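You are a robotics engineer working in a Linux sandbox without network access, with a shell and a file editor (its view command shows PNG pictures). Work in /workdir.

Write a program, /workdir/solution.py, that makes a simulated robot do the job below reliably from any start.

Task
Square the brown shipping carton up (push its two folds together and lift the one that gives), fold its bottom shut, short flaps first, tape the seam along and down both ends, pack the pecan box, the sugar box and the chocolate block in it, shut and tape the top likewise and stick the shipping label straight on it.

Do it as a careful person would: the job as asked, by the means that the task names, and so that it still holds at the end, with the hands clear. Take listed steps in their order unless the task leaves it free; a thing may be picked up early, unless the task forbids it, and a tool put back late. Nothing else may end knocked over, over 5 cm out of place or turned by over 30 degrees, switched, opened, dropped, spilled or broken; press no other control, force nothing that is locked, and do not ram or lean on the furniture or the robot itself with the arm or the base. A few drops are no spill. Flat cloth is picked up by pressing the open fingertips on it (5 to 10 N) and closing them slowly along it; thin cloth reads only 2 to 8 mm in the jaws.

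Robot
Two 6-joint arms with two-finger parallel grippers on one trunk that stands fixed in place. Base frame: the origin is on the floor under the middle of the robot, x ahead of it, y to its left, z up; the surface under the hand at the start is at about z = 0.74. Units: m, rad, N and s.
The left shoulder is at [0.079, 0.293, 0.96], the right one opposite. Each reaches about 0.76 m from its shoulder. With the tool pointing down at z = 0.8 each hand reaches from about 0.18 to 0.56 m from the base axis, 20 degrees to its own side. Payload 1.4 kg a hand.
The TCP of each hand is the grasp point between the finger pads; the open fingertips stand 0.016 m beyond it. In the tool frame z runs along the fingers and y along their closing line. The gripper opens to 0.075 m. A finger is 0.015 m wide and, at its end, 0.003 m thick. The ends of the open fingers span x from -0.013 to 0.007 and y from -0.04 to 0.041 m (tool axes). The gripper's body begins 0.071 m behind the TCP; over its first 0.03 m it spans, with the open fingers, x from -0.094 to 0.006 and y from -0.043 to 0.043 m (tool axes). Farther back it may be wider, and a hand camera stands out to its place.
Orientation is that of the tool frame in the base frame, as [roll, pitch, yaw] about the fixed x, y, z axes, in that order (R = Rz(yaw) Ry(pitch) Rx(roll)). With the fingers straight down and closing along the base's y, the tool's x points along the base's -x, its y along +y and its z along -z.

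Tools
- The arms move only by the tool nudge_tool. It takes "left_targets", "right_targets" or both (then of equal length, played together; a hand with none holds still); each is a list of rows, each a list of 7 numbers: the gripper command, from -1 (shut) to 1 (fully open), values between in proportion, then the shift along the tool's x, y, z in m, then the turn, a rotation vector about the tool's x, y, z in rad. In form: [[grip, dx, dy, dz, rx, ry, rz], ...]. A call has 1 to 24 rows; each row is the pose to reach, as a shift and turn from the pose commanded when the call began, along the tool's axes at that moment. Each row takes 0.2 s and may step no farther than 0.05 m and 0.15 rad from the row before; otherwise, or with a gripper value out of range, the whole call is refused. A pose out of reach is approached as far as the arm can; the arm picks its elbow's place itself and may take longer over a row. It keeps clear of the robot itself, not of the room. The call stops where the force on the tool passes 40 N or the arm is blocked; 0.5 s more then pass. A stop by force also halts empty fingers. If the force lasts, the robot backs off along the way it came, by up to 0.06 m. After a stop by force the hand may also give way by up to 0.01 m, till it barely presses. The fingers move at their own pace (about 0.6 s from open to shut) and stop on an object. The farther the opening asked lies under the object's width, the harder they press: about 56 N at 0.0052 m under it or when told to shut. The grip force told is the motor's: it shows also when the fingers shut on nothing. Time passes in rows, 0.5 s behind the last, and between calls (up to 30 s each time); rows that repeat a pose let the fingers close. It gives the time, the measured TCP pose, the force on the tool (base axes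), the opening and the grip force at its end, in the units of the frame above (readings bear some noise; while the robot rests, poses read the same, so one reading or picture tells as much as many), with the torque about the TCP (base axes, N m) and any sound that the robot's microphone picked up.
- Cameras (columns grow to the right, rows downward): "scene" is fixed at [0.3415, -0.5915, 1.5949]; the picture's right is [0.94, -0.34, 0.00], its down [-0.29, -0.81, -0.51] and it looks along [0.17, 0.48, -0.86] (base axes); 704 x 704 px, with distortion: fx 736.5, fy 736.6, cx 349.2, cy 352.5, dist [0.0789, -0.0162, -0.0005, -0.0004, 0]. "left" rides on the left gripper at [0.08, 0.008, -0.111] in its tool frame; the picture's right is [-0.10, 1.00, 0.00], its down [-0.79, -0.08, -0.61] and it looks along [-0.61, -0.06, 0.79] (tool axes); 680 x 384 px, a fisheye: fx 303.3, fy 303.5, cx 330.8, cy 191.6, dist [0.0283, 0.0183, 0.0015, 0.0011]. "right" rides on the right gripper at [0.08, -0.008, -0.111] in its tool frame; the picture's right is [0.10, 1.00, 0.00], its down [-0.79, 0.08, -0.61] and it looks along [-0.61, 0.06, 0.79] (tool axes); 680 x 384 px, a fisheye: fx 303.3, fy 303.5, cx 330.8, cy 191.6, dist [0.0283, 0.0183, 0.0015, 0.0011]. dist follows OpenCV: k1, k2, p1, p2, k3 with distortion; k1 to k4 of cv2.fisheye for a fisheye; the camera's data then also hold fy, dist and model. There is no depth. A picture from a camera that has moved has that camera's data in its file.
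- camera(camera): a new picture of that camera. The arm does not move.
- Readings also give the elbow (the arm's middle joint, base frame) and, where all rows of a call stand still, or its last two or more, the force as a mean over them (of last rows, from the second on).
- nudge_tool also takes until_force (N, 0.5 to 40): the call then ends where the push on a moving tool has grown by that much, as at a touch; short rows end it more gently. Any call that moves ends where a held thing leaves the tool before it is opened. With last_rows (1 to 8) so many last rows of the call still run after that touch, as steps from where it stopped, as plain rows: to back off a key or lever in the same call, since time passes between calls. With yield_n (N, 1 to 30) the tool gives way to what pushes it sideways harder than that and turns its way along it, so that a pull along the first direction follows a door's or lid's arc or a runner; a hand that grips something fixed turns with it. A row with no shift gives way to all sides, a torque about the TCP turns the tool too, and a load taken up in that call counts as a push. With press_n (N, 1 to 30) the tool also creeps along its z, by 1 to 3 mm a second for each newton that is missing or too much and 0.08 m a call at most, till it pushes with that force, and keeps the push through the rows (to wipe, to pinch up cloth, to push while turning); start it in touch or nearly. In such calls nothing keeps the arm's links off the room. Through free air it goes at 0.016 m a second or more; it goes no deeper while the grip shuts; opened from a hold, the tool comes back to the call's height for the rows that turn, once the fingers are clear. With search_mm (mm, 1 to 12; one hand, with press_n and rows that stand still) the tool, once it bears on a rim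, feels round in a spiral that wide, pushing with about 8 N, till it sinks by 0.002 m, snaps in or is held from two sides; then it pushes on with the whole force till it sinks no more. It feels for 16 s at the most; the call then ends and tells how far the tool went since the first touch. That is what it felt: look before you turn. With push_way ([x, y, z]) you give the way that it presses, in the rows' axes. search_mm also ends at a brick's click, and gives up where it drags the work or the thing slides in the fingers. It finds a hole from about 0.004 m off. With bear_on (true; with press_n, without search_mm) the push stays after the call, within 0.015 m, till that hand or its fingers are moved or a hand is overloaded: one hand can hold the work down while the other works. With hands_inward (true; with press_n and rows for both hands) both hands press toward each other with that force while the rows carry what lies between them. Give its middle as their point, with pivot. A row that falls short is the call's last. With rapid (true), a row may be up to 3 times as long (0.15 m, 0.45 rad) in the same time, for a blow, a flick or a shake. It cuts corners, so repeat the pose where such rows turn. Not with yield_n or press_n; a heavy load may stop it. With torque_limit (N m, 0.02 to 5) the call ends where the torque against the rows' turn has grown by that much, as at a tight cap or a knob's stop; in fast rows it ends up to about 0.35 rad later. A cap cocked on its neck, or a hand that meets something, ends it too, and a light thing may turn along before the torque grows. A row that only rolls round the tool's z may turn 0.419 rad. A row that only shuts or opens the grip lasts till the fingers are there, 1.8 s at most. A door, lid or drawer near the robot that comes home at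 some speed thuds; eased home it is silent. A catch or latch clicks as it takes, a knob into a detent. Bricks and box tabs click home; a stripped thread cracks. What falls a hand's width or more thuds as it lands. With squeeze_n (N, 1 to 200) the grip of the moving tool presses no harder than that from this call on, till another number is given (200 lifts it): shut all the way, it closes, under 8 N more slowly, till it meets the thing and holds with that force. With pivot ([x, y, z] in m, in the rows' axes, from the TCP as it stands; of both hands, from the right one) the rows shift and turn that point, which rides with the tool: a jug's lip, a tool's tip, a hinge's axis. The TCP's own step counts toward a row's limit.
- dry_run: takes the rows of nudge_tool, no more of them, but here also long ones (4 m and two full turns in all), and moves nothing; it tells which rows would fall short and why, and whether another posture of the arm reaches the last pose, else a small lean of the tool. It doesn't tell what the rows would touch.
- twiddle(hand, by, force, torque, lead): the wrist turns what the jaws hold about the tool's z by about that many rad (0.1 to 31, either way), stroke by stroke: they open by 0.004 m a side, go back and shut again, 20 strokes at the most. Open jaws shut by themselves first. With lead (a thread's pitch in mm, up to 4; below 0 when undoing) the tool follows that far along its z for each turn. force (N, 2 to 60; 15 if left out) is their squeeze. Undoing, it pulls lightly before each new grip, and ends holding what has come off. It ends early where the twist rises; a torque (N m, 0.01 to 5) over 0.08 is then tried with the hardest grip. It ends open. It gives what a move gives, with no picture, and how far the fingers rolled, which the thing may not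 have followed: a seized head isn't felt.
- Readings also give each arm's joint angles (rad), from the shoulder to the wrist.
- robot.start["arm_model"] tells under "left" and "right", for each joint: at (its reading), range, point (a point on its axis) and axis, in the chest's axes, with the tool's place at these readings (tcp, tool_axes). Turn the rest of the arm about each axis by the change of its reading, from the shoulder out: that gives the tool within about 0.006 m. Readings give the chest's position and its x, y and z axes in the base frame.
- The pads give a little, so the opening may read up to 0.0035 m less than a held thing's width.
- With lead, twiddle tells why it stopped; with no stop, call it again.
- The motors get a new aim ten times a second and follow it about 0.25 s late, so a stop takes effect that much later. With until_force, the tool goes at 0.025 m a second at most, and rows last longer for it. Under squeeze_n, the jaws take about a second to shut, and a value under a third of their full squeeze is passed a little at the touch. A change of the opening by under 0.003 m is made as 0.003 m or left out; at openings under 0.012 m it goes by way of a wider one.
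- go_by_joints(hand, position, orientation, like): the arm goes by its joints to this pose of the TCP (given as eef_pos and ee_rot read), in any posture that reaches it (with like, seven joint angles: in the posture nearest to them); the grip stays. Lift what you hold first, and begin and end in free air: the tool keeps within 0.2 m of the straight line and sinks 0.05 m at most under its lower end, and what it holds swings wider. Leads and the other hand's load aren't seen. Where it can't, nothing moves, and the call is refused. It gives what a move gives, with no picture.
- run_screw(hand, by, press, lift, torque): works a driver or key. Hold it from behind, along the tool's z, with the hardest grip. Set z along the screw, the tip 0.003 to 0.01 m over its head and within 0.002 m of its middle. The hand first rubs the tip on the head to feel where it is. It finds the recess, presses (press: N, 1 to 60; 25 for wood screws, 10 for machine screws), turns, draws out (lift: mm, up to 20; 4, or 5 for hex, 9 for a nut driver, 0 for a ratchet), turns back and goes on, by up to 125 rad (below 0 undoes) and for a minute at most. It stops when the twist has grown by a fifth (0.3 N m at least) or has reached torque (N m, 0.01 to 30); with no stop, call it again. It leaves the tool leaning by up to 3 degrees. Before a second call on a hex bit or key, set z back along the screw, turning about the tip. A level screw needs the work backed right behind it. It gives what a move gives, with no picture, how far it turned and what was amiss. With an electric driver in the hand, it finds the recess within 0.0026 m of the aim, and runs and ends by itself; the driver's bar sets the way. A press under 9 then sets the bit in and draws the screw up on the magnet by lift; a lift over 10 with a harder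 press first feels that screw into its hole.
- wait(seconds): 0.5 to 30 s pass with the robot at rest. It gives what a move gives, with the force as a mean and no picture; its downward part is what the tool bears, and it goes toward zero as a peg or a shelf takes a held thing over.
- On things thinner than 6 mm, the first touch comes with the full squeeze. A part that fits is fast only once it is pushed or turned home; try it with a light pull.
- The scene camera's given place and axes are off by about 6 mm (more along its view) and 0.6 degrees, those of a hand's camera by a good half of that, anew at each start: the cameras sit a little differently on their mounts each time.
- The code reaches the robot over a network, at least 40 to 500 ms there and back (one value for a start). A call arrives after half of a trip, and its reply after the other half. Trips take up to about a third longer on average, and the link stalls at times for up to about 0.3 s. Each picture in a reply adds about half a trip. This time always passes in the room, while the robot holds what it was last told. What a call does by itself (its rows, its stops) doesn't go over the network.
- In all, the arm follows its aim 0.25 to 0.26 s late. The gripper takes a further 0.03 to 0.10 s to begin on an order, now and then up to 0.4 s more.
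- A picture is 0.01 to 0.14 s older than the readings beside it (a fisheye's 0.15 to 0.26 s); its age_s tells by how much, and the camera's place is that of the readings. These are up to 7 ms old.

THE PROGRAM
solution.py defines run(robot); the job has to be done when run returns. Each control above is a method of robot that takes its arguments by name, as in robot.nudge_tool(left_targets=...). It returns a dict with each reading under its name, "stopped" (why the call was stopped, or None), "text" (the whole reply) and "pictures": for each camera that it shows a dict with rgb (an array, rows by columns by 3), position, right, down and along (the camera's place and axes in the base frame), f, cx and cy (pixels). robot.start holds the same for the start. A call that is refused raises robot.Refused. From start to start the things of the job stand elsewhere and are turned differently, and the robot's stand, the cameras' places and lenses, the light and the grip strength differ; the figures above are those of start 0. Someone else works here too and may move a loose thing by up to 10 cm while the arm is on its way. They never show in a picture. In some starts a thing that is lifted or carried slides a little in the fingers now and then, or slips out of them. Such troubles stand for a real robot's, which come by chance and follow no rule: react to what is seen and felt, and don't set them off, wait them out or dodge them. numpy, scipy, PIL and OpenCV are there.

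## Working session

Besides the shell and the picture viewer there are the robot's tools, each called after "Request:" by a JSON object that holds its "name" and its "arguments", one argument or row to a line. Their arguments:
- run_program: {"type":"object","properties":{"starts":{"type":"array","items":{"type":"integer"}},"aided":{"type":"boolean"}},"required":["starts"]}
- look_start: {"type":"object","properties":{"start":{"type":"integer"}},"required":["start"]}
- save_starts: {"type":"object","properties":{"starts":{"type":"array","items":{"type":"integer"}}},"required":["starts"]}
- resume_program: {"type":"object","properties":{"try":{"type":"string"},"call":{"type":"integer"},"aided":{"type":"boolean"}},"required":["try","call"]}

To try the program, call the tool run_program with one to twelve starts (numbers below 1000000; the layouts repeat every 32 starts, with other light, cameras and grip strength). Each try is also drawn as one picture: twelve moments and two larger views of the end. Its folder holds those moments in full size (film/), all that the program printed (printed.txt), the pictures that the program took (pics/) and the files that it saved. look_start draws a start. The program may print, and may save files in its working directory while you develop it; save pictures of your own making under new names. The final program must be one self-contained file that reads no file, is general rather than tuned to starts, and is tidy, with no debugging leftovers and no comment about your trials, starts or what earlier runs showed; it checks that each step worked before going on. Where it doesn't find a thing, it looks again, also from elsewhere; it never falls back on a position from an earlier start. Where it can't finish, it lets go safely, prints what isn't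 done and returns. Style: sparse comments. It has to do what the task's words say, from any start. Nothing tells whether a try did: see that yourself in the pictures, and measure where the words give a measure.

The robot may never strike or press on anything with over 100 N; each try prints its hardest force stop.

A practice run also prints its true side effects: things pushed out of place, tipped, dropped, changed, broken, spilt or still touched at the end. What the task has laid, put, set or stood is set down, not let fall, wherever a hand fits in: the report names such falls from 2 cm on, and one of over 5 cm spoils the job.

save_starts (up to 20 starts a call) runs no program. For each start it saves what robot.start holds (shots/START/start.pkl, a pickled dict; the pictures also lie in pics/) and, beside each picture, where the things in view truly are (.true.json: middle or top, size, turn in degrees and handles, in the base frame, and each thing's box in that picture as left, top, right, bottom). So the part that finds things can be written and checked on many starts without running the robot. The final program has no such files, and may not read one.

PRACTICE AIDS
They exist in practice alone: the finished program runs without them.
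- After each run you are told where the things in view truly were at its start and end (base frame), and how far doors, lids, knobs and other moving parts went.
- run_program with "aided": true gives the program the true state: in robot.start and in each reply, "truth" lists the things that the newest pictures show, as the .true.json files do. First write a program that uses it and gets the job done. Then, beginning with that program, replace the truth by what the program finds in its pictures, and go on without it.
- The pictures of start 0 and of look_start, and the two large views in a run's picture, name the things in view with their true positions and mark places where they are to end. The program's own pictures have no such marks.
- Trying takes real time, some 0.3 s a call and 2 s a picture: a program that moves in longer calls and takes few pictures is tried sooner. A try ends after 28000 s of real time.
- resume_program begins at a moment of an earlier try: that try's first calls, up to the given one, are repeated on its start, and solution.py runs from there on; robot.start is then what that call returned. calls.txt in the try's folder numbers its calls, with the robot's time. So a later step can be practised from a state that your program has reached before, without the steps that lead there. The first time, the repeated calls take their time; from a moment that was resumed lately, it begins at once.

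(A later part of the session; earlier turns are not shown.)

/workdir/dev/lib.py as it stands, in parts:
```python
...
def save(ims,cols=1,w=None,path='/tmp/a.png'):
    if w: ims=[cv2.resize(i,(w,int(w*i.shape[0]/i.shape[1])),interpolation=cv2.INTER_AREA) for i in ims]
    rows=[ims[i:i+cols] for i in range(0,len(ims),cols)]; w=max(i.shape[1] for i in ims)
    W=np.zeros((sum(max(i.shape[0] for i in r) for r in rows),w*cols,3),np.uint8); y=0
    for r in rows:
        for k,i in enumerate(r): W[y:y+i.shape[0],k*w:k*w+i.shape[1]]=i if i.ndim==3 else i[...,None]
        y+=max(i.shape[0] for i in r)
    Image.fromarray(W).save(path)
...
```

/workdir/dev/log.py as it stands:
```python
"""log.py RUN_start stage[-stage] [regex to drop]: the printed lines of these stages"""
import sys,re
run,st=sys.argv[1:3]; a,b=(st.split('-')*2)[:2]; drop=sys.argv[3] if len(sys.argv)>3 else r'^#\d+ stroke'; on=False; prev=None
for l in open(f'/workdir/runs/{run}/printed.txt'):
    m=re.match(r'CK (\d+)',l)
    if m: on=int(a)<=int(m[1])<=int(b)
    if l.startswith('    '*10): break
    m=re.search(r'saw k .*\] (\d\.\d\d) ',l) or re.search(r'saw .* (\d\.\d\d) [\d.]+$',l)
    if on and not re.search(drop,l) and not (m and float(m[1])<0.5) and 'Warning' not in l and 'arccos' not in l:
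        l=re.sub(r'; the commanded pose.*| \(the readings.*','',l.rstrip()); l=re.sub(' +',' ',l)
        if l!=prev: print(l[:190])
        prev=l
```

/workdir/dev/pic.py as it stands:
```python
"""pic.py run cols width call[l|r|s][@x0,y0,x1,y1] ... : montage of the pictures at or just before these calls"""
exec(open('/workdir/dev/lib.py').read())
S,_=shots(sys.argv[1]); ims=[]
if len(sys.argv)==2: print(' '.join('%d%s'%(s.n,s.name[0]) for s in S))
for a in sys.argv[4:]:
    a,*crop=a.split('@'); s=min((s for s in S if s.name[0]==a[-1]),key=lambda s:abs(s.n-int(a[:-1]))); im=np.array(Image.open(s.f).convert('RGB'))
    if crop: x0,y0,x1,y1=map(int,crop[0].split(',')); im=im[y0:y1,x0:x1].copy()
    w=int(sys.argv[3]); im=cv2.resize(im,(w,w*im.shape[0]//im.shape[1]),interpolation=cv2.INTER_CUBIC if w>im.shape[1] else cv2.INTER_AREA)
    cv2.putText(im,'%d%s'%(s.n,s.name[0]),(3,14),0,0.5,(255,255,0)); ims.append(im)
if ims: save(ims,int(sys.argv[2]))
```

```bash
cd /workdir; python3 dev/log.py 096_start8 4 'stroke|shoved' | cut -c1-150 | head -50; grep -h -B3 -A3 "off right 4. !" runs/096_start15/printed.txt runs/096_start12/printed.txt runs/096_start10/printed.txt | cut -c1-160 | head -60
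```

```text
CK 4 call 134 time 271 real 513
#139 saw k (423 -18 12) sk0 [90 87 0 0] 0.92 3.3 | c(422 -24 876) y12 th88 lb92 rb90
#142 lugged l(424 -76 977) F[ 1 0 -1] f[-1 2 -1] r(254 -191 1062) F[ 0 -1 0] f[0 0 1]
#150 saw k (448 3 66) sk0 [90 86 0 1] 0.89 3.1 | c(449 -1 876) y66 th87 lb92 rb90
CK 4swivelled call 150 time 293 real 560
#155 saw k (448 4 66) sk0 [90 86 1 0] 0.86 3.0 | c(449 -1 876) y66 th87 lb92 rb90
a long flap does not go down
#170 handling:1030 fold_long:1397 shove_flap:1388
#182 saw k (460 26 66) sk0 [90 90 55 55] 0.72 2.8 | c(460 23 876) y66 th87 fb8 lb92 rb90
#182 saw k (459 26 67) sk0 [90 90 55 0] 0.81 3.0 | c(460 23 876) y66 th87 fb8 lb92 rb90
#182 saw k (459 26 66) sk0 [90 90 7 1] 0.91 3.0 | c(460 23 876) y66 th87 fb8 lb92 rb90
shut and tape the bottom: a long flap is not folded
#182 work:2060 seal:1747 fold_long:1405
#194 saw k (459 28 67) sk-1 [90 90 7 0] 0.87 3.0 | c(460 23 876) y66 th87 fb8 lb92 rb90
#197 lugged l(429 -77 977) F[0 0 0] f[-2 2 0] r(319 -221 1099) F[0 0 0] f[0 1 0]
#205 saw k (455 5 67) sk0 [90 90 5 0] 0.91 3.5 | c(456 0 876) y67 th87 fb5 lb92 rb90
CK 4swivelled call 205 time 366 real 674
#210 saw k (453 5 67) sk0 [90 90 7 0] 0.87 3.3 | c(456 0 876) y67 th87 fb5 lb92 rb90
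#234 saw k (455 3 67) sk-1 [90 90 55 54] 0.92 3.2 | c(456 1 876) y67 th87 bb53 fb53 lb92 rb90
CK 4held call 234 time 427 real 782
#237 saw tape gu (595 -273 5) e(3 0 0) 0.78 2.0
#240 saw tape gu (594 -268 6) e(2 5 1) 0.76 0.9
#244 gripped tape gun 0.0218 l(335 209 1062) F[0 0 0] f[0 1 0] r(528 -292 753) F[ 0 0 -1] f[-1 0 -1]
#252 saw tape gu (532 -316 75) e(-2 5 1) 0.90 2.5
#254 saw tape gu (536 -310 75) e(2 11 1) 0.89 1.1
#258 gripped tape gun 0.0218 l(335 209 1062) F[0 0 0] f[0 0 0] r(539 -366 754) F[ 0 0 -1] f[-1 0 0]
#261 off right 39
#263 in hand [-0.002 0.001 -0. 1.503] 0.934 0.244
#268 saw k (451 6 68) sk-2 [90 90 54 52] 0.85 1.2 | c(456 1 876) y67 th87 bb53 fb53 lb92 rb90
#269 spanned l(426 17 930) F[ 1 0 -14] f[ 0 1 16] r(613 -47 1152) F[1 0 4] f[-1 0 -5]
#271 sighted [ 0.013 -0.002 0.007] [0.011] 0.958 0.167
#316 saw k (462 5 71) sk-1 [90 90 90 88] 0.92 2.6 | c(463 2 876) y71 th87 bb90 fb90 lb92 rb90
#316 taped [19 20 20 21 21 13 16 12 12 16 -3 19 20 20 20 21 13 14 13 13 16 -3]
shut and tape the bottom: the tape does not cover the seam
#316 work:2060 seal:1758
CK 4held call 323 time 575 real 1061
#326 saw tape gu (532 -313 75) e(-1 5 1) 0.90 2.5
#329 saw tape gu (535 -307 75) e(2 11 1) 0.91 1.1
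#333 gripped tape gun 0.0218 l(323 225 1097) F[0 0 0] f[ 0 0 -1] r(538 -364 753) F[ 0 0 -1] f[0 0 2]
#336 off right 38
#338 in hand [-0.003 0.001 -0.001 1.586] 0.966 0.236
#343 saw k (463 5 72) sk-3 [90 89 55 55] 0.65 1.3 | c(463 2 876) y71 th87 bb90 fb90 lb92 rb90
#343 saw k (463 5 72) sk-3 [90 89 55 55] 0.64 1.3 | c(463 2 876) y71 th87 bb90 fb90 lb92 rb90
#344 spanned l(419 23 930) F[ 4 0 -16] f[-2 1 20] r(623 -35 1152) F[0 0 3] f[ 0 0 -4]
#346 sighted [0.013 0.001 0.006] [0.01] 0.923 0.1
#391 saw k (466 5 75) sk-1 [90 90 90 88] 0.92 2.6 | c(467 2 876) y74 th87 bb90 fb90 lb92 rb90
#391 taped [19 19 19 20 21 14 14 12 12 13 -3 19 19 20 21 21 13 15 12 12 13 -2]
shut and tape the bottom: the tape does not cover the seam
#391 work:2060 seal:1758
CK 4held call 398 time 702 real 1315
#200 saw tape gu (494 -432 74) e(-2 5 1) 0.93 0.8
#204 gripped tape gun 0.0219 l(328 205 1061) F[0 1 1] f[0 1 0] r(496 -489 757) F[ 0  0 -1] f[ 1 -2  2]
#207 off right 40
#208 off right 40 !
#209 off right 38 !
#210 in hand [ 0.003 -0.001  0.003 -3.037] 0.844 0.256
#215 saw k (443 5 66) sk0 [90 90 54 53] 0.95 2.0 | c(452 1 876) y67 th87 bb53 fb53 lb89 rb89
--
#255 saw tape gu (575 -310 59) e(0 12 0) 0.93 0.8
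#259 gripped tape gun 0.0218 l(340 218 1062) F[0 0 0] f[0 0 0] r(562 -365 755) F[ 0  0 -1] f[-2  0  1]
#262 off right 41
#263 off right 40 !
#264 off right 39 !
#265 in hand [0.    0.001 0.002 0.055] 0.875 0.256
#270 saw k (455 12 67) sk0 [90 90 54 52] 0.91 2.0 | c(464 5 876) y67 th87 bb53 fb53 lb92 rb90
--
#200 saw tape gu (547 -303 74) e(8 28 3) 0.93 1.1
#203 gripped tape gun 0.0217 l(332 207 1061) F[0 1 1] f[ 0  0 -1] r(550 -360 759) F[ 0  0 -1] f[-1 -1  1]
#206 off right 40
#207 off right 40 !
#208 off right 39 !
#209 in hand [ 0.     0.     0.003 -3.056] 0.919 0.248
#214 saw k (447 9 66) sk0 [90 90 53 52] 0.85 1.5 | c(458 -8 876) y63 th87 bb53 fb53 lb92 rb89
--
#669 saw tape gu (525 -299 76) e(7 26 3) 0.94 1.1
#673 gripped tape gun 0.0217 l(315 228 1044) F[ 1  0 -1] f[-1  0  0] r(529 -355 756) F[ 0  1 -2] f[ 0 -2  1]
#676 off right 40
#677 off right 40 !
#678 off right 40 !
the right hand does not get to its place
#678 take_gun:1603 travel:833 arrive:852
#687 saw tape gu (517 -304 75) e(3 21 2) 0.84 1.6
```

```bash
cd /workdir; python3 dev/log.py 096_start8 4 'shoved' | awk '/#271/{p=1} /#317/{p=0} p' | cut -c1-150; python3 dev/log.py 096_start8 4 'shoved|stroke' | awk '/#398/{p=1} p' | cut -c1-150 | head -20; grep -h "taped" runs/096_start*/printed.txt | cut -c1-150; python3 dev/pic.py 096_start8 3 450 316s@250,250,550,550 316l 316r 391s@250,250,550,550 391l 391r
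```

```text
#271 sighted [ 0.013 -0.002 0.007] [0.011] 0.958 0.167
#272 stroke [-0.146 -0.046 85. 0. 0. ] e (-1 0 -4) F [-0.5 0.1 0.7]
#273 stroke [-0.14 -0.046 85. 0. 0. ] e (-1 -1 0) F [-0.2 0.1 0.4]
#274 stroke [-0.126 -0.046 85. 2. 0.3 ] e (-3 0 2) F [ 1.1 1.9 -0.8]
#275 stroke [-0.126 -0.046 85. 6. 0.3 ] e (-1 4 2) F [ 1.2 5.5 -1.5] rip
#276 stroke [-0.126 -0.03 85. 6. 0.7 ] e (-2 4 -6) F [0.6 5.8 0.2]
#277 stroke [-0.126 -0.012 85. 6. 0.7 ] e (-1 4 -3) F [ 0.7 5.7 -0.1] rip
#278 stroke [-0.126 -0.005 85. 1. 0.7 ] e (1 5 7) F [ 1.1 0.5 -1. ]
#279 stroke [-0.126 0.022 85. 0.3 0.7 ] e (5 2 12) F [ 0.7 -0.1 -1.3]
#280 stroke [-0.103 0.02 85. 0.7 0.5 ] e (1 10 0) F [-0.4 -0. -0. ]
#281 stroke [-0.103 0.014 85. 0.6 -2. ] e (-3 11 -7) F [-0.4 -0.1 -1.1]
#282 stroke [-0.103 0.014 85. 0.6 -6. ] e (0 9 -10) F [-1.2 -0. -4.6] rip
#283 stroke [-0.09 0.014 85. 0.6 -6. ] e (-3 -3 -10) F [-0.3 0. -5.7]
#287 stroke [-0.07 0.014 75.128 0.7 -6. ] e (-3 -1 -9) F [ 0. 0.2 -5.5] rip
#288 stroke [-0.036 0.014 68.503 0.7 -6. ] e (0 -2 -9) F [-0.2 0.3 -5.3] rip
#289 stroke [-0.002 0.014 61.877 0.7 -6. ] e (0 -3 -9) F [-0.6 0.6 -4.8] rip
#290 stroke [ 0.032 0.014 55.251 0.7 -6. ] e (0 -4 -8) F [ 0.8 0.1 -6.3] rip
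#291 stroke [ 0.066 0.014 48.626 0.7 -6. ] e (0 -4 -7) F [ 0.5 0.3 -5.8] rip
#292 stroke [ 0.1 0.014 42. 0.7 -6. ] e (0 -4 -6) F [-0.7 1.3 -4.6] rip
#293 stroke [ 0.11 0.014 40. 0.7 -1. ] e (4 5 -7) F [ 0.5 -0.4 -0.7]
#294 stroke [ 0.136 0.014 40. 0.7 -0.3 ] e (2 1 -5) F [ 0.6 -0.3 -0.2]
#295 stroke [ 0.134 -0.011 40. 0.5 -0.7 ] e (2 1 -3) F [ 0.4 -0.3 -0.4]
#296 stroke [ 0.126 -0.011 40. -2. -0.6 ] e (-5 -12 1) F [ 1. -1.9 -1.3]
#297 stroke [ 0.126 -0.012 40. -6. -0.6 ] e (-9 -24 4) F [ 0.4 -4.4 -0.6] rip
#298 stroke [ 0.126 -0.03 40. -6. -0.6 ] e (-4 -23 9) F [ 2.5 -6.1 -2.4]
#299 stroke [ 0.126 -0.048 40. -6. -0.6 ] e (1 -23 3) F [ 1. -5. -1.6]
#300 stroke [ 0.122 -0.048 45. -4. -0.5 ] e (2 -18 -6) F [ 0.5 -3. -0.9]
#301 stroke [ 0.122 -0.048 50. -4. -0.5 ] e (2 -16 -5) F [-0.5 -2.5 0.1] snap
#302 stroke [ 0.146 -0.048 50. 0. 0. ] e (6 -8 0) F [-0.2 0.4 0.1]
#303 stroke [ 0.166 -0.04 50. 0. 0. ] e (4 -3 2) F [ 0.4 -0.2 -0.9]
#304 stroke [ 0.166 0.05 50. 0. 0. ] e (3 -1 -3) F [-1.2 0.6 0.7]
#316 saw k (462 5 71) sk-1 [90 90 90 88] 0.92 2.6 | c(463 2 876) y71 th87 bb90 fb90 lb92 rb90
#316 taped [19 20 20 21 21 13 16 12 12 16 -3 19 20 20 20 21 13 14 13 13 16 -3]
shut and tape the bottom: the tape does not cover the seam
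#316 work:2060 seal:1758
CK 4held call 323 time 575 real 1061
#326 saw tape gu (532 -313 75) e(-1 5 1) 0.90 2.5
#329 saw tape gu (535 -307 75) e(2 11 1) 0.91 1.1
#333 gripped tape gun 0.0218 l(323 225 1097) F[0 0 0] f[ 0 0 -1] r(538 -364 753) F[ 0 0 -1] f[0 0 2]
#336 off right 38
#338 in hand [-0.003 0.001 -0.001 1.586] 0.966 0.236
#343 saw k (463 5 72) sk-3 [90 89 55 55] 0.65 1.3 | c(463 2 876) y71 th87 bb90 fb90 lb92 rb90
#343 saw k (463 5 72) sk-3 [90 89 55 55] 0.64 1.3 | c(463 2 876) y71 th87 bb90 fb90 lb92 rb90
#344 spanned l(419 23 930) F[ 4 0 -16] f[-2 1 20] r(623 -35 1152) F[0 0 3] f[ 0 0 -4]
#345 stroke [-0.15 0.02 85. 0. 0. ] e (-1 -1 -1) F [-0.2 0.3 0.2]
#346 sighted [0.013 0.001 0.006] [0.01] 0.923 0.1
#347 stroke [-0.146 -0.046 85. 0. 0. ] e (-2 0 -4) F [-0.3 0.1 0. ]
#348 stroke [-0.14 -0.046 85. 0. 0. ] e (-1 -2 1) F [ 0.1 0.1 -0.2]
#349 stroke [-0.126 -0.046 85. 2. 0.3 ] e (-1 -2 2) F [ 0.3 2.1 -0.5]
#350 stroke [-0.126 -0.046 85. 6. 0.3 ] e (-1 3 4) F [ 1.2 5.7 -1. ] rip
#351 stroke [-0.126 -0.03 85. 6. 0.7 ] e (-2 3 -1) F [ 1.3 5.7 -0.4]
#352 stroke [-0.126 -0.012 85. 6. 0.7 ] e (0 3 -2) F [ 1. 5.8 -0.3] rip
#353 stroke [-0.126 -0.005 85. 1. 0.7 ] e (-1 3 5) F [ 1.7 0.7 -0.7]
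#354 stroke [-0.126 0.022 85. 0.3 0.7 ] e (4 3 6) F [ 0.4 0.2 -0.8]
#355 stroke [-0.103 0.02 85. 0.7 0.5 ] e (2 11 -3) F [-0.4 0. -0.1]
#356 stroke [-0.103 0.014 85. 0.6 -2. ] e (-2 7 -9) F [-0.4 -0. -1.9] rip
#357 stroke [-0.103 0.014 85. 0.6 -6. ] e (-2 8 -10) F [-0. -0. -5.3] rip
#358 stroke [-0.09 0.014 85. 0.6 -6. ] e (-2 -1 -10) F [ 0.4 0.1 -5.7]
#362 stroke [-0.07 0.014 75.128 0.7 -6. ] e (0 0 -10) F [ 0.2 0.3 -5.8] rip
#363 stroke [-0.036 0.014 68.503 0.7 -6. ] e (0 -3 -9) F [ 0.3 0.2 -5.8] rip
#364 stroke [-0.002 0.014 61.877 0.7 -6. ] e (0 -5 -9) F [-0.4 0.6 -5.2] rip
#365 stroke [ 0.032 0.014 55.251 0.7 -6. ] e (-1 -5 -8) F [-0. 0.7 -5.6] rip
#366 stroke [ 0.066 0.014 48.626 0.7 -6. ] e (0 -4 -7) F [ 0.2 0.6 -5.7] rip
#367 stroke [ 0.1 0.014 42. 0.7 -6. ] e (0 -5 -6) F [-0.6 1.5 -5.1] rip
#368 stroke [ 0.11 0.014 40. 0.7 -1. ] e (1 8 -13) F [-0.6 0.5 0.5]
#369 stroke [ 0.136 0.014 40. 0.7 -0.3 ] e (7 2 -1) F [ 0.7 -0.6 -0.7]
#370 stroke [ 0.134 -0.011 40. 0.5 -0.7 ] e (0 1 -4) F [ 0.9 -0.7 -1.1]
#371 stroke [ 0.126 -0.011 40. -2. -0.6 ] e (-7 -12 -1) F [ 0.7 -1.5 -0.9]
#372 stroke [ 0.126 -0.012 40. -6. -0.6 ] e (-10 -22 3) F [ 1.7 -5.5 -1.5] rip
#373 stroke [ 0.126 -0.03 40. -6. -0.6 ] e (-1 -22 12) F [ 2.7 -6.3 -2.7]
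#374 stroke [ 0.126 -0.048 40. -6. -0.6 ] e (2 -22 7) F [ 2.2 -6. -2.5]
#375 stroke [ 0.122 -0.048 45. -4. -0.5 ] e (3 -16 -6) F [ 0.3 -2.8 -0.7]
#376 stroke [ 0.122 -0.048 50. -4. -0.5 ] e (3 -15 -6) F [ 0.3 -3. -1. ] snap
#377 stroke [ 0.146 -0.048 50. 0. 0. ] e (6 -6 -2) F [ 0.2 0.1 -0.4]
#378 stroke [ 0.166 -0.04 50. 0. 0. ] e (3 -2 -2) F [-1.1 0.7 0.7]
#379 stroke [ 0.166 0.05 50. 0. 0. ] e (2 -1 0) F [-0.5 0.3 0.3]
#391 saw k (466 5 75) sk-1 [90 90 90 88] 0.92 2.6 | c(467 2 876) y74 th87 bb90 fb90 lb92 rb90
#391 taped [19 19 19 20 21 14 14 12 12 13 -3 19 19 20 21 21 13 15 12 12 13 -2]
shut and tape the bottom: the tape does not cover the seam
#391 work:2060 seal:1758
CK 4held call 398 time 702 real 1315
#401 saw tape gu (529 -312 75) e(-2 6 1) 0.90 2.4
#404 saw tape gu (533 -307 75) e(2 11 1) 0.92 1.1
#408 gripped tape gun 0.0218 l(336 219 1090) F[0 0 0] f[-1 0 -1] r(534 -364 751) F[0 0 0] f[ 0 -1 1]
the right hand has no free way to [ 0.61 -0.04 1.18]
#409 take_gun:1603 travel:824
#416 saw tape gu (528 -313 74) e(-1 5 1) 0.91 2.4
#418 saw tape gu (531 -307 74) e(2 11 1) 0.92 1.1
#423 gripped tape gun 0.0218 l(336 219 1090) F[ 0 0 -1] f[-1 1 -1] r(534 -362 751) F[0 0 0] f[1 0 0]
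the right hand has no free way to [ 0.61 -0.04 1.18]
#424 take_gun:1603 travel:824
#431 saw tape gu (526 -315 74) e(-1 6 1) 0.92 2.4
#433 saw tape gu (530 -310 74) e(3 11 1) 0.93 0.9
#437 gripped tape gun 0.0218 l(336 219 1090) F[ 0 0 -1] f[ 0 -1 -1] r(533 -367 757) F[ 0 0 -1] f[ 0 -1 2]
the right hand has no free way to [ 0.61 -0.04 1.18]
#438 take_gun:1603 travel:824
#445 saw tape gu (523 -314 74) e(-1 5 1) 0.91 2.4
#447 saw tape gu (527 -308 74) e(3 11 1) 0.92 0.9
#451 gripped tape gun 0.0218 l(337 219 1090) F[ 0 0 -1] f[0 1 0] r(530 -365 756) F[ 0 0 -2] f[ 0 -1 2]
the right hand has no free way to [ 0.61 -0.04 1.18]
#452 take_gun:1603 travel:824
#459 saw tape gu (521 -313 74) e(-1 6 1) 0.92 2.5
#461 saw tape gu (524 -308 74) e(2 11 1) 0.92 1.1
#465 gripped tape gun 0.0218 l(337 219 1090) F[0 0 0] f[0 1 0] r(526 -365 754) F[ 0 0 -1] f[0 0 1]
the right hand has no free way to [ 0.61 -0.04 1.18]
#466 take_gun:1603 travel:824
#473 saw tape gu (518 -313 73) e(-1 6 0) 0.92 2.5
#475 saw tape gu (522 -308 73) e(3 11 0) 0.92 0.9
#479 gripped tape gun 0.0218 l(337 219 1090) F[ 0 0 -1] f[-1 1 0] r(524 -365 755) F[ 0 0 -1] f[-1 0 1]
the right hand has no free way to [ 0.61 -0.04 1.18]
#480 take_gun:1603 travel:824
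#487 saw tape gu (517 -314 73) e(-1 6 1) 0.91 2.5
#489 saw tape gu (520 -309 73) e(2 11 1) 0.92 1.1
#493 gripped tape gun 0.0218 l(337 219 1090) F[ 0 0 -1] f[0 0 0] r(521 -366 754) F[ 0 0 -1] f[0 1 2]
the right hand has no free way to [ 0.61 -0.04 1.18]
#494 take_gun:1603 travel:824
#501 saw tape gu (517 -314 73) e(-1 6 1) 0.91 2.5
#503 saw tape gu (520 -309 73) e(2 11 1) 0.92 1.1
#507 gripped tape gun 0.0218 l(337 219 1090) F[ 0 0 -1] f[ 0 -1 0] r(520 -366 753) F[ 0 0 -1] f[-2 0 0]
the right hand has no free way to [ 0.61 -0.04 1.18]
#508 take_gun:1603 travel:824
the tape gun cannot be picked up
#512 handling:1030 seal:1751 tape:1700 take_gun:1612
#524 saw k (465 4 75) sk-1 [90 90 90 88] 0.91 2.6 | c(467 2 876) y74 th87 bb90 fb90 lb92 rb90
#524 saw k (465 4 75) sk-1 [90 90 59 65] 0.90 2.8 | c(467 2 876) y74 th87 bb90 fb90 lb92 rb90
#524 taped [18 19 20 21 13 14 15 18 13 14 -2 19 19 20 21 12 13 15 17 13 13 -1]
shut and tape the bottom: the tape does not cover the seam
#524 work:2060 seal:1758
Not done: shut and tape the bottom; turn the carton over; pack the pecan box; pack the sugar box; pack the chocolate block; fold the top's short flaps
#262 taped [ 14  15 999  11  11  11  12  10  10  17  17  15  14  10  11  11  11  12  11  11  17  18]
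#521 taped [ 1  1  1  0 12 16  0  0 -1 -3 -3  1 -2  0  0  0  2  0  0  0 -3 -3]
#589 taped [ 1  0  0  0  0 10  0  0 -1 -3 -3  0 -1  0  0  0  5  0  0 -1 -4 -3]
#656 taped [ 1  1  2  2  0 17  0  0 -1 -3 -2  1 -2  0  0  0  0  0  0  0 -4 -3]
#743 taped [ 1  1  1  1  8 13  0  0 -1 -3 -3  1 -2  0  0  0  6  0  0 -1 -3 -3]
#319 taped [18 19 20 20 20 20 19 18 18 19 19 20 20 20 20 21 20 20 18 16 19 19]
#320 taped [16 16 16 18 17 17 18 19 19 18 17 16 16 16 17 17 17 18 19 19 19 18]
#313 taped [17 16 17 17 19 18 19 20 21 22 23 17 17 16 17 18 18 19 19 20 23 22]
#263 taped [16 16 17 17 18 18 19 20 14 19 19 16 16 17 17 18 18 19 19 14 20 20]
#532 taped [16 17 17 17 18 18 19 20 13 19 19 16 16 17 17 18 18 19 20 14 19 21]
#286 taped [ 15 999 999  10  11  12  13  13  14  19  19  15   9 999  10  10  11  12  13  14  20  20]
#274 taped [13 14  9 10 11 11 13 13 16 20 20 13 14  9 10 11 10 12 14 15 21 21]
#316 taped [19 20 20 21 21 13 16 12 12 16 -3 19 20 20 20 21 13 14 13 13 16 -3]
#391 taped [19 19 19 20 21 14 14 12 12 13 -3 19 19 20 21 21 13 15 12 12 13 -2]
#524 taped [18 19 20 21 13 14 15 18 13 14 -2 19 19 20 21 12 13 15 17 13 13 -1]
```

View /tmp/a.png

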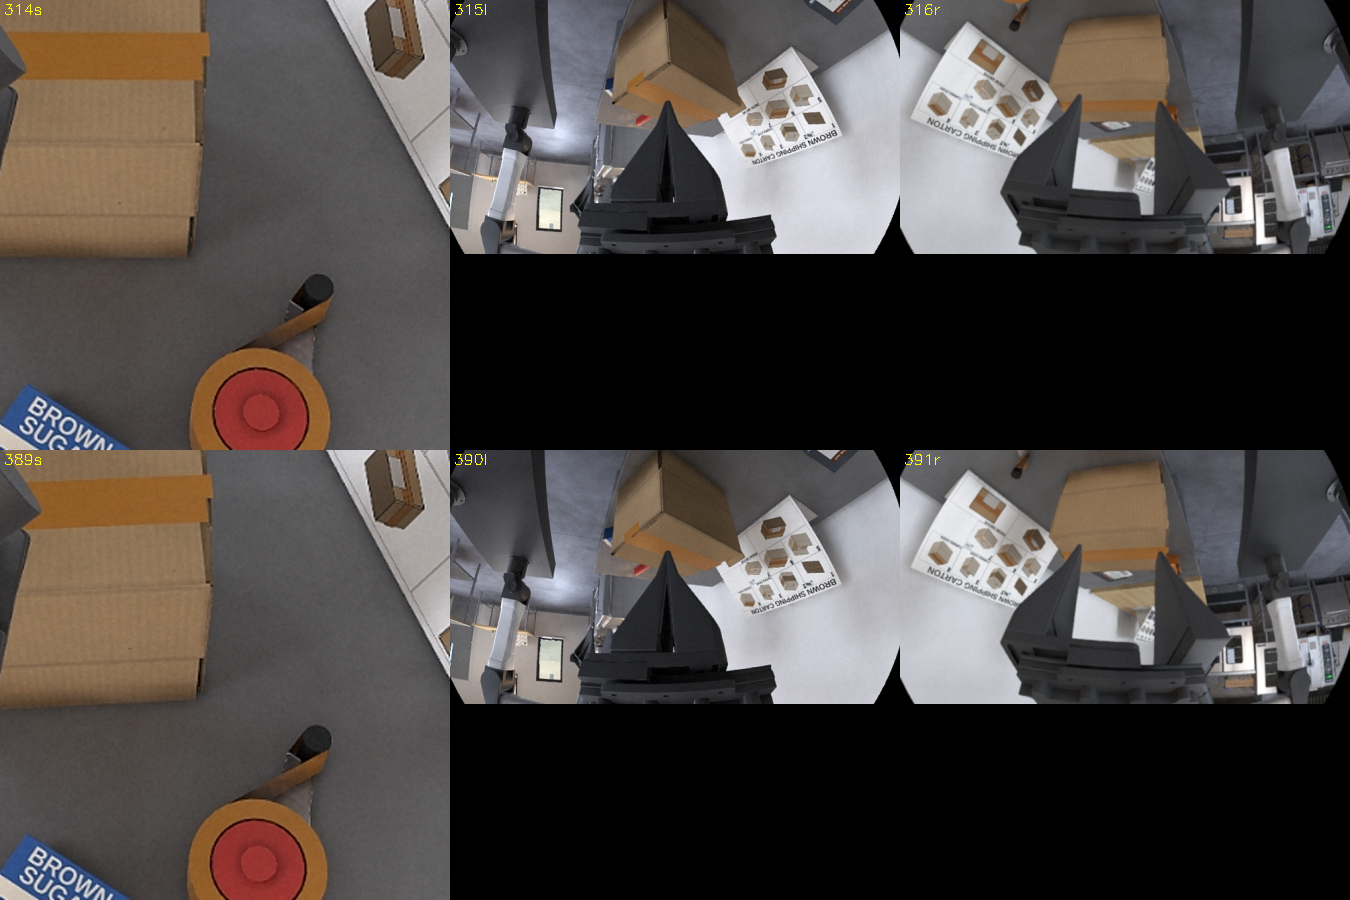

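```bash
cd /workdir; for r in runs/096_start* runs/093_start*; do grep -E "stroke \[ ?0.(126|1 |122|134)|sighted|in hand|taped" $r/printed.txt | sed -E 's/ +/ /g' | awk -v r=$(basename $r) '/in hand/{printf "\n%s hand %s %s %s %s", r, $4,$5,$6,$7} /sighted/{sub(/.*sighted/,""); sub(/\].*/,"]"); printf " S%s",$0} /stroke/{match($0,/e \([^)]*\)/); e=substr($0,RSTART+2,RLENGTH-2); printf " %s%s", e, ($NF=="rip"?"r":($NF=="snap"?"S":""))} /taped/{printf " T %s", $NF}'; done | cut -c1-230
```

```text
096_start10 hand [ 0. 0. 0.003 S [-0. -0. 0.009] (0 0 -8)r (2 -1 -3) (-4 -9 -2) (-7 -19 1)r (-2 -20 7)r (1 -19 4)r (3 -14 -4) (3 -13 -3)S T 18]
096_start10 hand [-0.002 -0. 0.001 -0.04 S [ 0.004 -0. 0.009] T -3]
096_start10 hand [-0.002 0. 0.001 -0.323] S [0.003 0.001 0.009] T -3]
096_start10 hand [ 0.002 0. 0.002 S [0.002 0.001 0.009] T -3]
096_start10 hand [-0.002 0. 0.001 -1.674] S [0.002 0. 0.009] T -3]
096_start11 hand [-0.001 -0.001 -0. 2.179] S [ 0.01 -0.002 0.01 ] (0 0 -2)r (0 1 -3) (-5 -15 2) (-5 -20 5)r (0 -20 9)r (0 -19 2) (2 -14 -6) (1 -12 -6)S T 19]
096_start12 hand [0. 0.001 0.002 0.055] S [ 0.007 -0.002 0.009] (-1 -1 -8)r (0 -1 -4) (-7 -12 0) (-8 -20 2)r (-2 -21 7)r (-1 -20 3)r (3 -15 -6) (2 -13 -5)S T 18]
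096_start13 hand [ 0.001 -0.001 0.002 S [-0.003 -0. -0. ] (1 -1 -5)r (0 1 -3) (-3 -10 -1) (-8 -19 3)r (-2 -20 6)r (-1 -19 2)r (2 -14 -6) (2 -13 -5)S T 22]
096_start15 hand [ 0.003 -0.001 0.003 S [-0.002 -0.001 0.01 ] (0 0 2)r (-1 2 -6) (-5 -8 -1) (-8 -17 1)r (-1 -17 7)r (0 -17 5)r (3 -12 -5) (1 -12 -4)S T 20]
096_start15 hand [ 0. -0. 0.003 S [-0.001 -0.001 0.011] (1 0 0)r (-1 3 -4) (-5 -6 -1) (-6 -9 1)r (1 -9 6)r (1 -8 4)r (5 -4 -3) (4 -3 -2)S T 21]
096_start17 hand [-0.003 -0.001 0.001 0.345] S [0.007 0. 0.008] (0 0 -2)r (0 -1 -3) (-4 -9 0) (-7 -18 2)r (-1 -18 9)r (0 -18 2)r (2 -13 -4) (2 -12 -4)S T 20]
096_start19 hand [ 0. 0.001 0.003 S [ 0.006 -0.002 0.011] (1 2 -1)r (-2 1 -3) (-7 -10 -2)r (-11 -22 1)r (-4 -22 6)r (-2 -22 4)r (1 -18 -7) (1 -17 -6)S T 21]
096_start8 hand [-0.002 0.001 -0. 1.503] S [ 0.013 -0.002 0.007] (0 -4 -6)r (2 1 -3) (-5 -12 1) (-9 -24 4)r (-4 -23 9) (1 -23 3) (2 -18 -6) (2 -16 -5)S T -3]
096_start8 hand [-0.003 0.001 -0.001 1.586] S [0.013 0.001 0.006] (0 -5 -6)r (0 1 -4) (-7 -12 -1) (-10 -22 3)r (-1 -22 12) (2 -22 7) (3 -16 -6) (3 -15 -6)S T -2] T -1]
093_start0 hand [-0.001 -0.002 0.002 -0.889] S [0.008 0.001 0.006] (-1 -1 -4)r (0 1 -2) (-2 -5 0) (-6 -14 3)r (-1 -14 7)r (1 -13 4) (2 -9 -5) (1 -8 -5)S T 15]
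093_start0 hand [ 0. -0.002 0.001 S [ 0.008 -0.001 0.006] (0 -2 -6)r (0 0 -2) (-1 -2 0) (-2 -6 0)r (1 -6 6)r (2 -6 2)r (2 -1 -3) (1 -1 -2)S T 15]
093_start1 hand [ 0.001 -0.002 0.003 S [ 0.005 -0.001 0.01 ] (1 -1 -4)r (-1 0 -3) (-5 -8 -2)r (-8 -17 -1) (-2 -17 6)r (0 -17 5)r (1 -12 -6) (1 -12 -5)S T 16]
093_start1 hand [ 0.004 -0.002 0.001 S [0.004 0.002 0. ] (1 -1 -6)r (-1 -2 -3) (-5 -9 0)r (-4 -12 -1) (2 -12 5)r (3 -11 4)r (1 -7 -4) (0 -6 -4)S T 20]
093_start2 hand [-0.001 -0.001 0.002 -0.063] S [0.002 0.002 0.01 ] (5 -12 2)r (1 -7 -13) (3 -4 -8)r (-4 -17 -1) (1 -17 7) (5 -18 4) (4 -13 -5) (4 -13 -4) (3 -12 -3)S T 19]
093_start2 hand [-0.005 -0. 0.002 -0.65 S [0.002 0.001 0.008] (2 -1 -2)r (-1 1 -1) (-4 -5 0) (-9 -16 2)r (-1 -16 7)r (0 -16 5)r (1 -11 -7) (1 -10 -6)S T 18]
093_start2 hand [-0.001 -0.001 0.003 -0.178] S [ 0.001 -0.002 0.01 ] (7 -15 -4)r (9 -8 -11) (9 -3 -8)r (8 -7 -5) (15 -7 5) (18 -7 3) (22 -2 0) (22 -2 0) (22 0 1)S T 22]
093_start22 hand [-0.001 0. 0.003 -2.562] S [ 0.003 -0. 0.009] (2 -2 -5)r (-1 0 -4) (-7 -9 -2) (-9 -16 -1)r (-1 -17 6)r (0 -16 5)r (1 -12 -5) (1 -11 -4)S T 17]
093_start22 hand [-0.003 -0.001 0.002 -1.95 S [ 0.007 -0. 0.009] (2 -2 -6)r (-1 -2 -4) (-5 -9 -2) (-5 -12 -2)r (0 -11 5)r (2 -11 3)r (2 -7 -4) (0 -6 -3)S T 19]
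093_start3 hand [-0.002 -0.001 0.001 0.727] S [0.013 0.001 0.007] (0 -1 -3)r (1 1 -5) (-5 -11 -1) (-8 -20 3)r (-2 -19 9)r (0 -19 5) (4 -14 -6) (2 -13 -5)S T 17]
093_start3 hand [-0.001 -0.002 0.001 0.66 S [0.009 0. 0.008] (1 -1 -3)r (1 0 -3) (-5 -8 -1) (-5 -12 0)r (1 -11 7)r (1 -11 4)r (4 -6 -3) (2 -6 -2)S T 18]
093_start9 hand [-0.003 0.001 0.001 1.034] S [ 0.006 -0.001 0.007] (0 -1 -8)r (1 -2 -3) (-5 -11 1) (-7 -20 4)r (-2 -20 7) (-1 -19 3)r (3 -14 -7) (3 -12 -5)S T 21]
093_start9 hand [-0.003 0.001 0. 1.713] S [ 0.009 -0.002 0.008] (0 -2 -9)r (1 0 -4) (-3 -8 0) (0 -17 13)r (-19 -59 35)r (4 -73 55)r (15 -67 55) (16 -67 55) (17 -69 55) (18 -68 55) (22 -71 54) (25 -75 55) (28 -78 54) T -1]
093_start9 hand [-0.004 -0. 0. 1.608] S [0.011 0.001 0.007] (1 -4 -9)r (1 0 -3) (-4 -9 -1)r (-1 -19 14)r (-16 -58 36) (3 -71 55)r (15 -67 55) (16 -67 55) (15 -67 55) (15 -68 54) (20 -72 54) (24 -75 54) (28 -77 54) T -1]
093_start9 hand [-0.002 0.001 -0. 1.789] S [0.009 0.001 0.006] (0 -2 -9)r (2 -1 -3) (-3 -8 -1) (-3 -11 1)r (2 -10 6) (2 -10 2)r (4 -5 -2) (1 -4 -2)S T 22]
```

```bash
cd /workdir; python3 dev/pic.py 096_start8 3 450 316l@220,60,400,220 391l@220,60,400,220 524l@220,60,400,220; cp /tmp/a.png /tmp/b1.png; python3 dev/pic.py 096_start11 3 450 319l@220,60,400,220; cp /tmp/a.png /tmp/b2.png;  python3 dev/pic.py 096_start19 3 450 274l@220,60,400,220; python3 - <<'E'
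from PIL import Image
a,b,c=[Image.open(f'/tmp/{n}.png') for n in('b1','b2','a')]
W=Image.new('RGB',(1350,800)); W.paste(a,(0,0)); W.paste(b,(0,400)); W.paste(c.crop((0,0,450,400)),(450,400)); W.save('/tmp/a.png')
E
ls runs/096_start8/film | head -20; grep -n "tape" shots/0/pics/000_scene.true.json | head
```

```text
00_0s.png
01_44s.png
02_112s.png
03_178s.png
04_263s.png
05_338s.png
06_454s.png
07_534s.png
08_607s.png
09_705s.png
10_833s.png
11_926s.png
```

View /tmp/a.png

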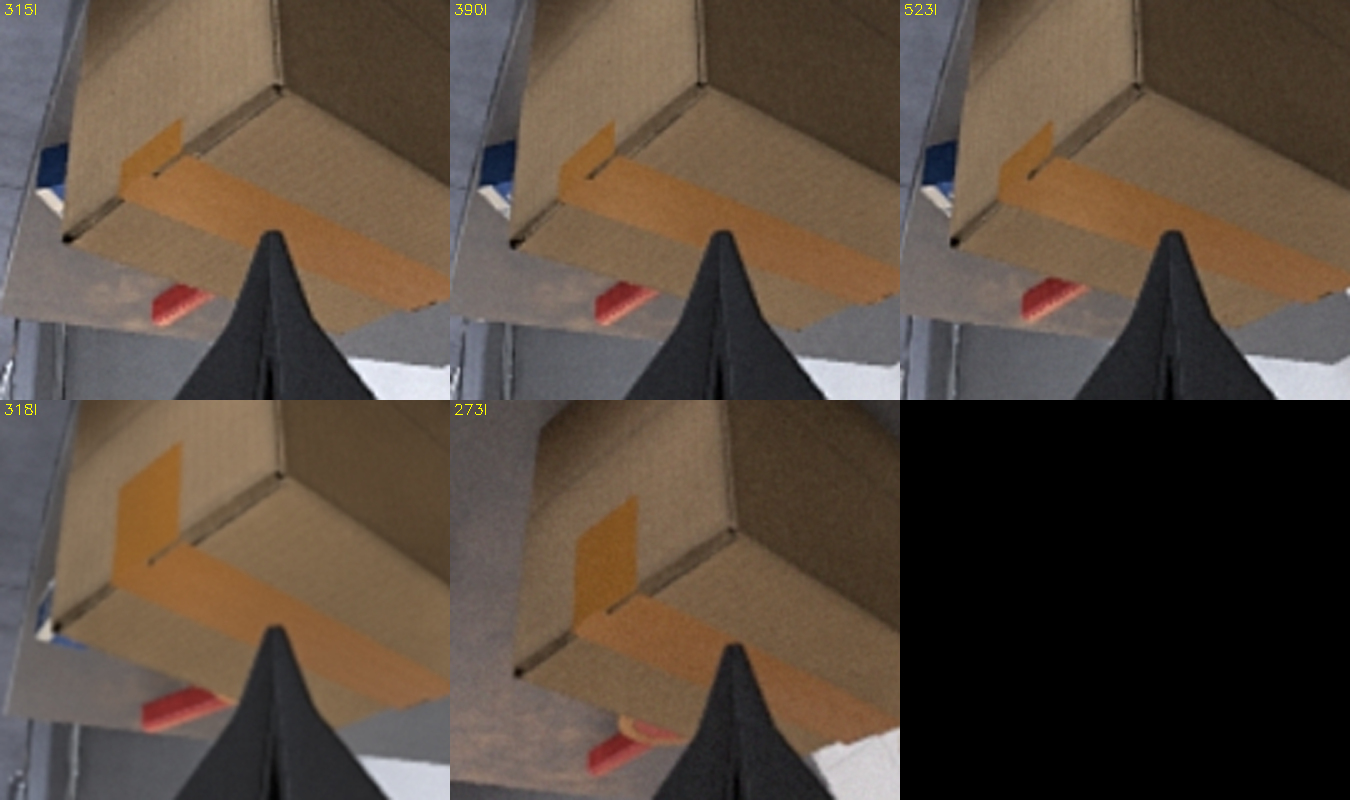

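```bash
cd /workdir; python3 dev/pic.py 096_start19 3 500 437s@150,130,500,430 437l 437r 451s@150,130,500,430 451l 451r; cp /tmp/a.png /tmp/b1.png;  python3 dev/pic.py 096_start14 3 500 65s@100,100,550,480 65l 65r; python3 - <<'E'
from PIL import Image
a,c=[Image.open(f'/tmp/{n}.png') for n in('b1','a')]
W=Image.new('RGB',(1500,a.size[1]+c.size[1])); W.paste(a,(0,0)); W.paste(c,(0,a.size[1])); W.save('/tmp/a.png')
E
grep -h "poked" runs/096_start*/printed.txt runs/093_start*/printed.txt | cut -c1-120
```

```text
#112 poked l(385 21 931) F[ 1 -1 -7] f[0 1 4] r(413 -102 930) F[ 0  2 -6] f[ 2 -1  4]
#390 poked l(370 19 846) F[ 1 -1 -6] f[0 2 3] r(388 -106 850) F[ 0  1 -5] f[1 0 4]
#112 poked l(382 23 925) F[ 1  0 -5] f[-1  1  2] r(402 -98 928) F[ 0  1 -5] f[1 0 4]
#452 poked l(373 16 847) F[ 0  0 -5] f[-1  0  3] r(383 -107 848) F[ 0  1 -5] f[0 0 4]
#112 poked l(385 19 926) F[ 0 -1 -5] f[-1  0  3] r(412 -103 927) F[ 0  1 -5] f[ 1 -1  3]
#446 poked l(373 18 847) F[ 0  0 -5] f[-1  1  4] r(386 -104 848) F[ 0  1 -5] f[0 0 4]
#112 poked l(380 19 931) F[ 0 -2 -7] f[0 1 4] r(404 -101 928) F[ 0  1 -5] f[1 0 4]
#132 poked l(377 15 923) F[ 1  0 -4] f[0 2 3] r(404 -102 925) F[ 0  0 -4] f[0 0 3]
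#258 poked l(366 99 926) F[  1  -9 -11] f[ 0 10 13] r(405 -73 954) F[  2   8 -16] f[ 1 -6 14]
#112 poked l(384 22 925) F[ 0 -1 -5] f[-1  2  3] r(410 -98 928) F[ 0  1 -5] f[0 0 4]
#396 poked l(378 20 847) F[ 0 -1 -5] f[-1  1  4] r(391 -100 851) F[ 0  1 -6] f[1 0 3]
#112 poked l(391 33 927) F[ 1 -1 -5] f[1 2 4] r(422 -90 928) F[ 0  1 -5] f[ 0 -1  4]
#137 poked l(381 24 926) F[ 0 -2 -5] f[0 1 4] r(411 -100 929) F[ 0  2 -5] f[ 0 -2  5]
#117 poked l(379 15 926) F[ 0  0 -4] f[0 1 3] r(405 -102 927) F[ 0  1 -5] f[-1 -2  4]
#439 poked l(356 68 842) F[  3  -9 -14] f[-2 10 15] r(391 -103 846) F[ 0  2 -5] f[ 0 -1  4]
#112 poked l(387 34 926) F[ 0  0 -5] f[0 0 3] r(416 -88 929) F[ 0  2 -6] f[ 1 -2  3]
#134 poked l(375 22 929) F[ 0 -1 -6] r(405 -102 931) F[ 1  2 -7]
#419 poked l(377 22 847) F[ 1 -2 -6] r(395 -104 850) F[ 0  2 -5]
#121 poked l(369 24 931) F[ 0 -1 -6] r(400 -96 930) F[ 1  2 -7]
#402 poked l(365 20 846) F[ 0  0 -5] r(377 -103 851) F[ 1  1 -7]
#134 poked l(372 18 926) F[ 0  0 -5] r(403 -101 929) F[ 0  1 -6]
#502 poked l(375 24 846) F[ 1 -1 -6] r(391 -100 850) F[ 1  1 -6]
#148 poked l(377 18 926) F[ 0 -1 -5] r(399 -101 930) F[ 0  1 -6]
#449 poked l(376 17 845) F[ 0 -2 -6] r(398 -107 856) F[ 1  1 -7]
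#121 poked l(370 21 929) F[ 0 -1 -6] r(399 -99 930) F[ 1  1 -6]
#397 poked l(370 19 847) F[ 1 -1 -6] r(384 -107 846) F[ 0  1 -4]
#134 poked l(364 41 920) F[ 2 -1 -5] r(415 -93 915) F[ 0  1 -2]
#195 poked l(355 31 914) F[ 1 -1 -3] r(413 -106 917) F[ 0  1 -2]
#232 poked l(353 42 915) F[ 0 -1 -3] r(416 -95 915) F[ 0  1 -2]
#269 poked l(359 41 919) F[ 1 -1 -4] r(418 -94 916) F[ 0  1 -2]
#147 poked l(377 21 925) F[ 0 -1 -5] r(405 -99 929) F[ 0  1 -5]
#413 poked l(372 22 845) F[ 0 -1 -5] r(390 -101 850) F[ 0  0 -5]
```

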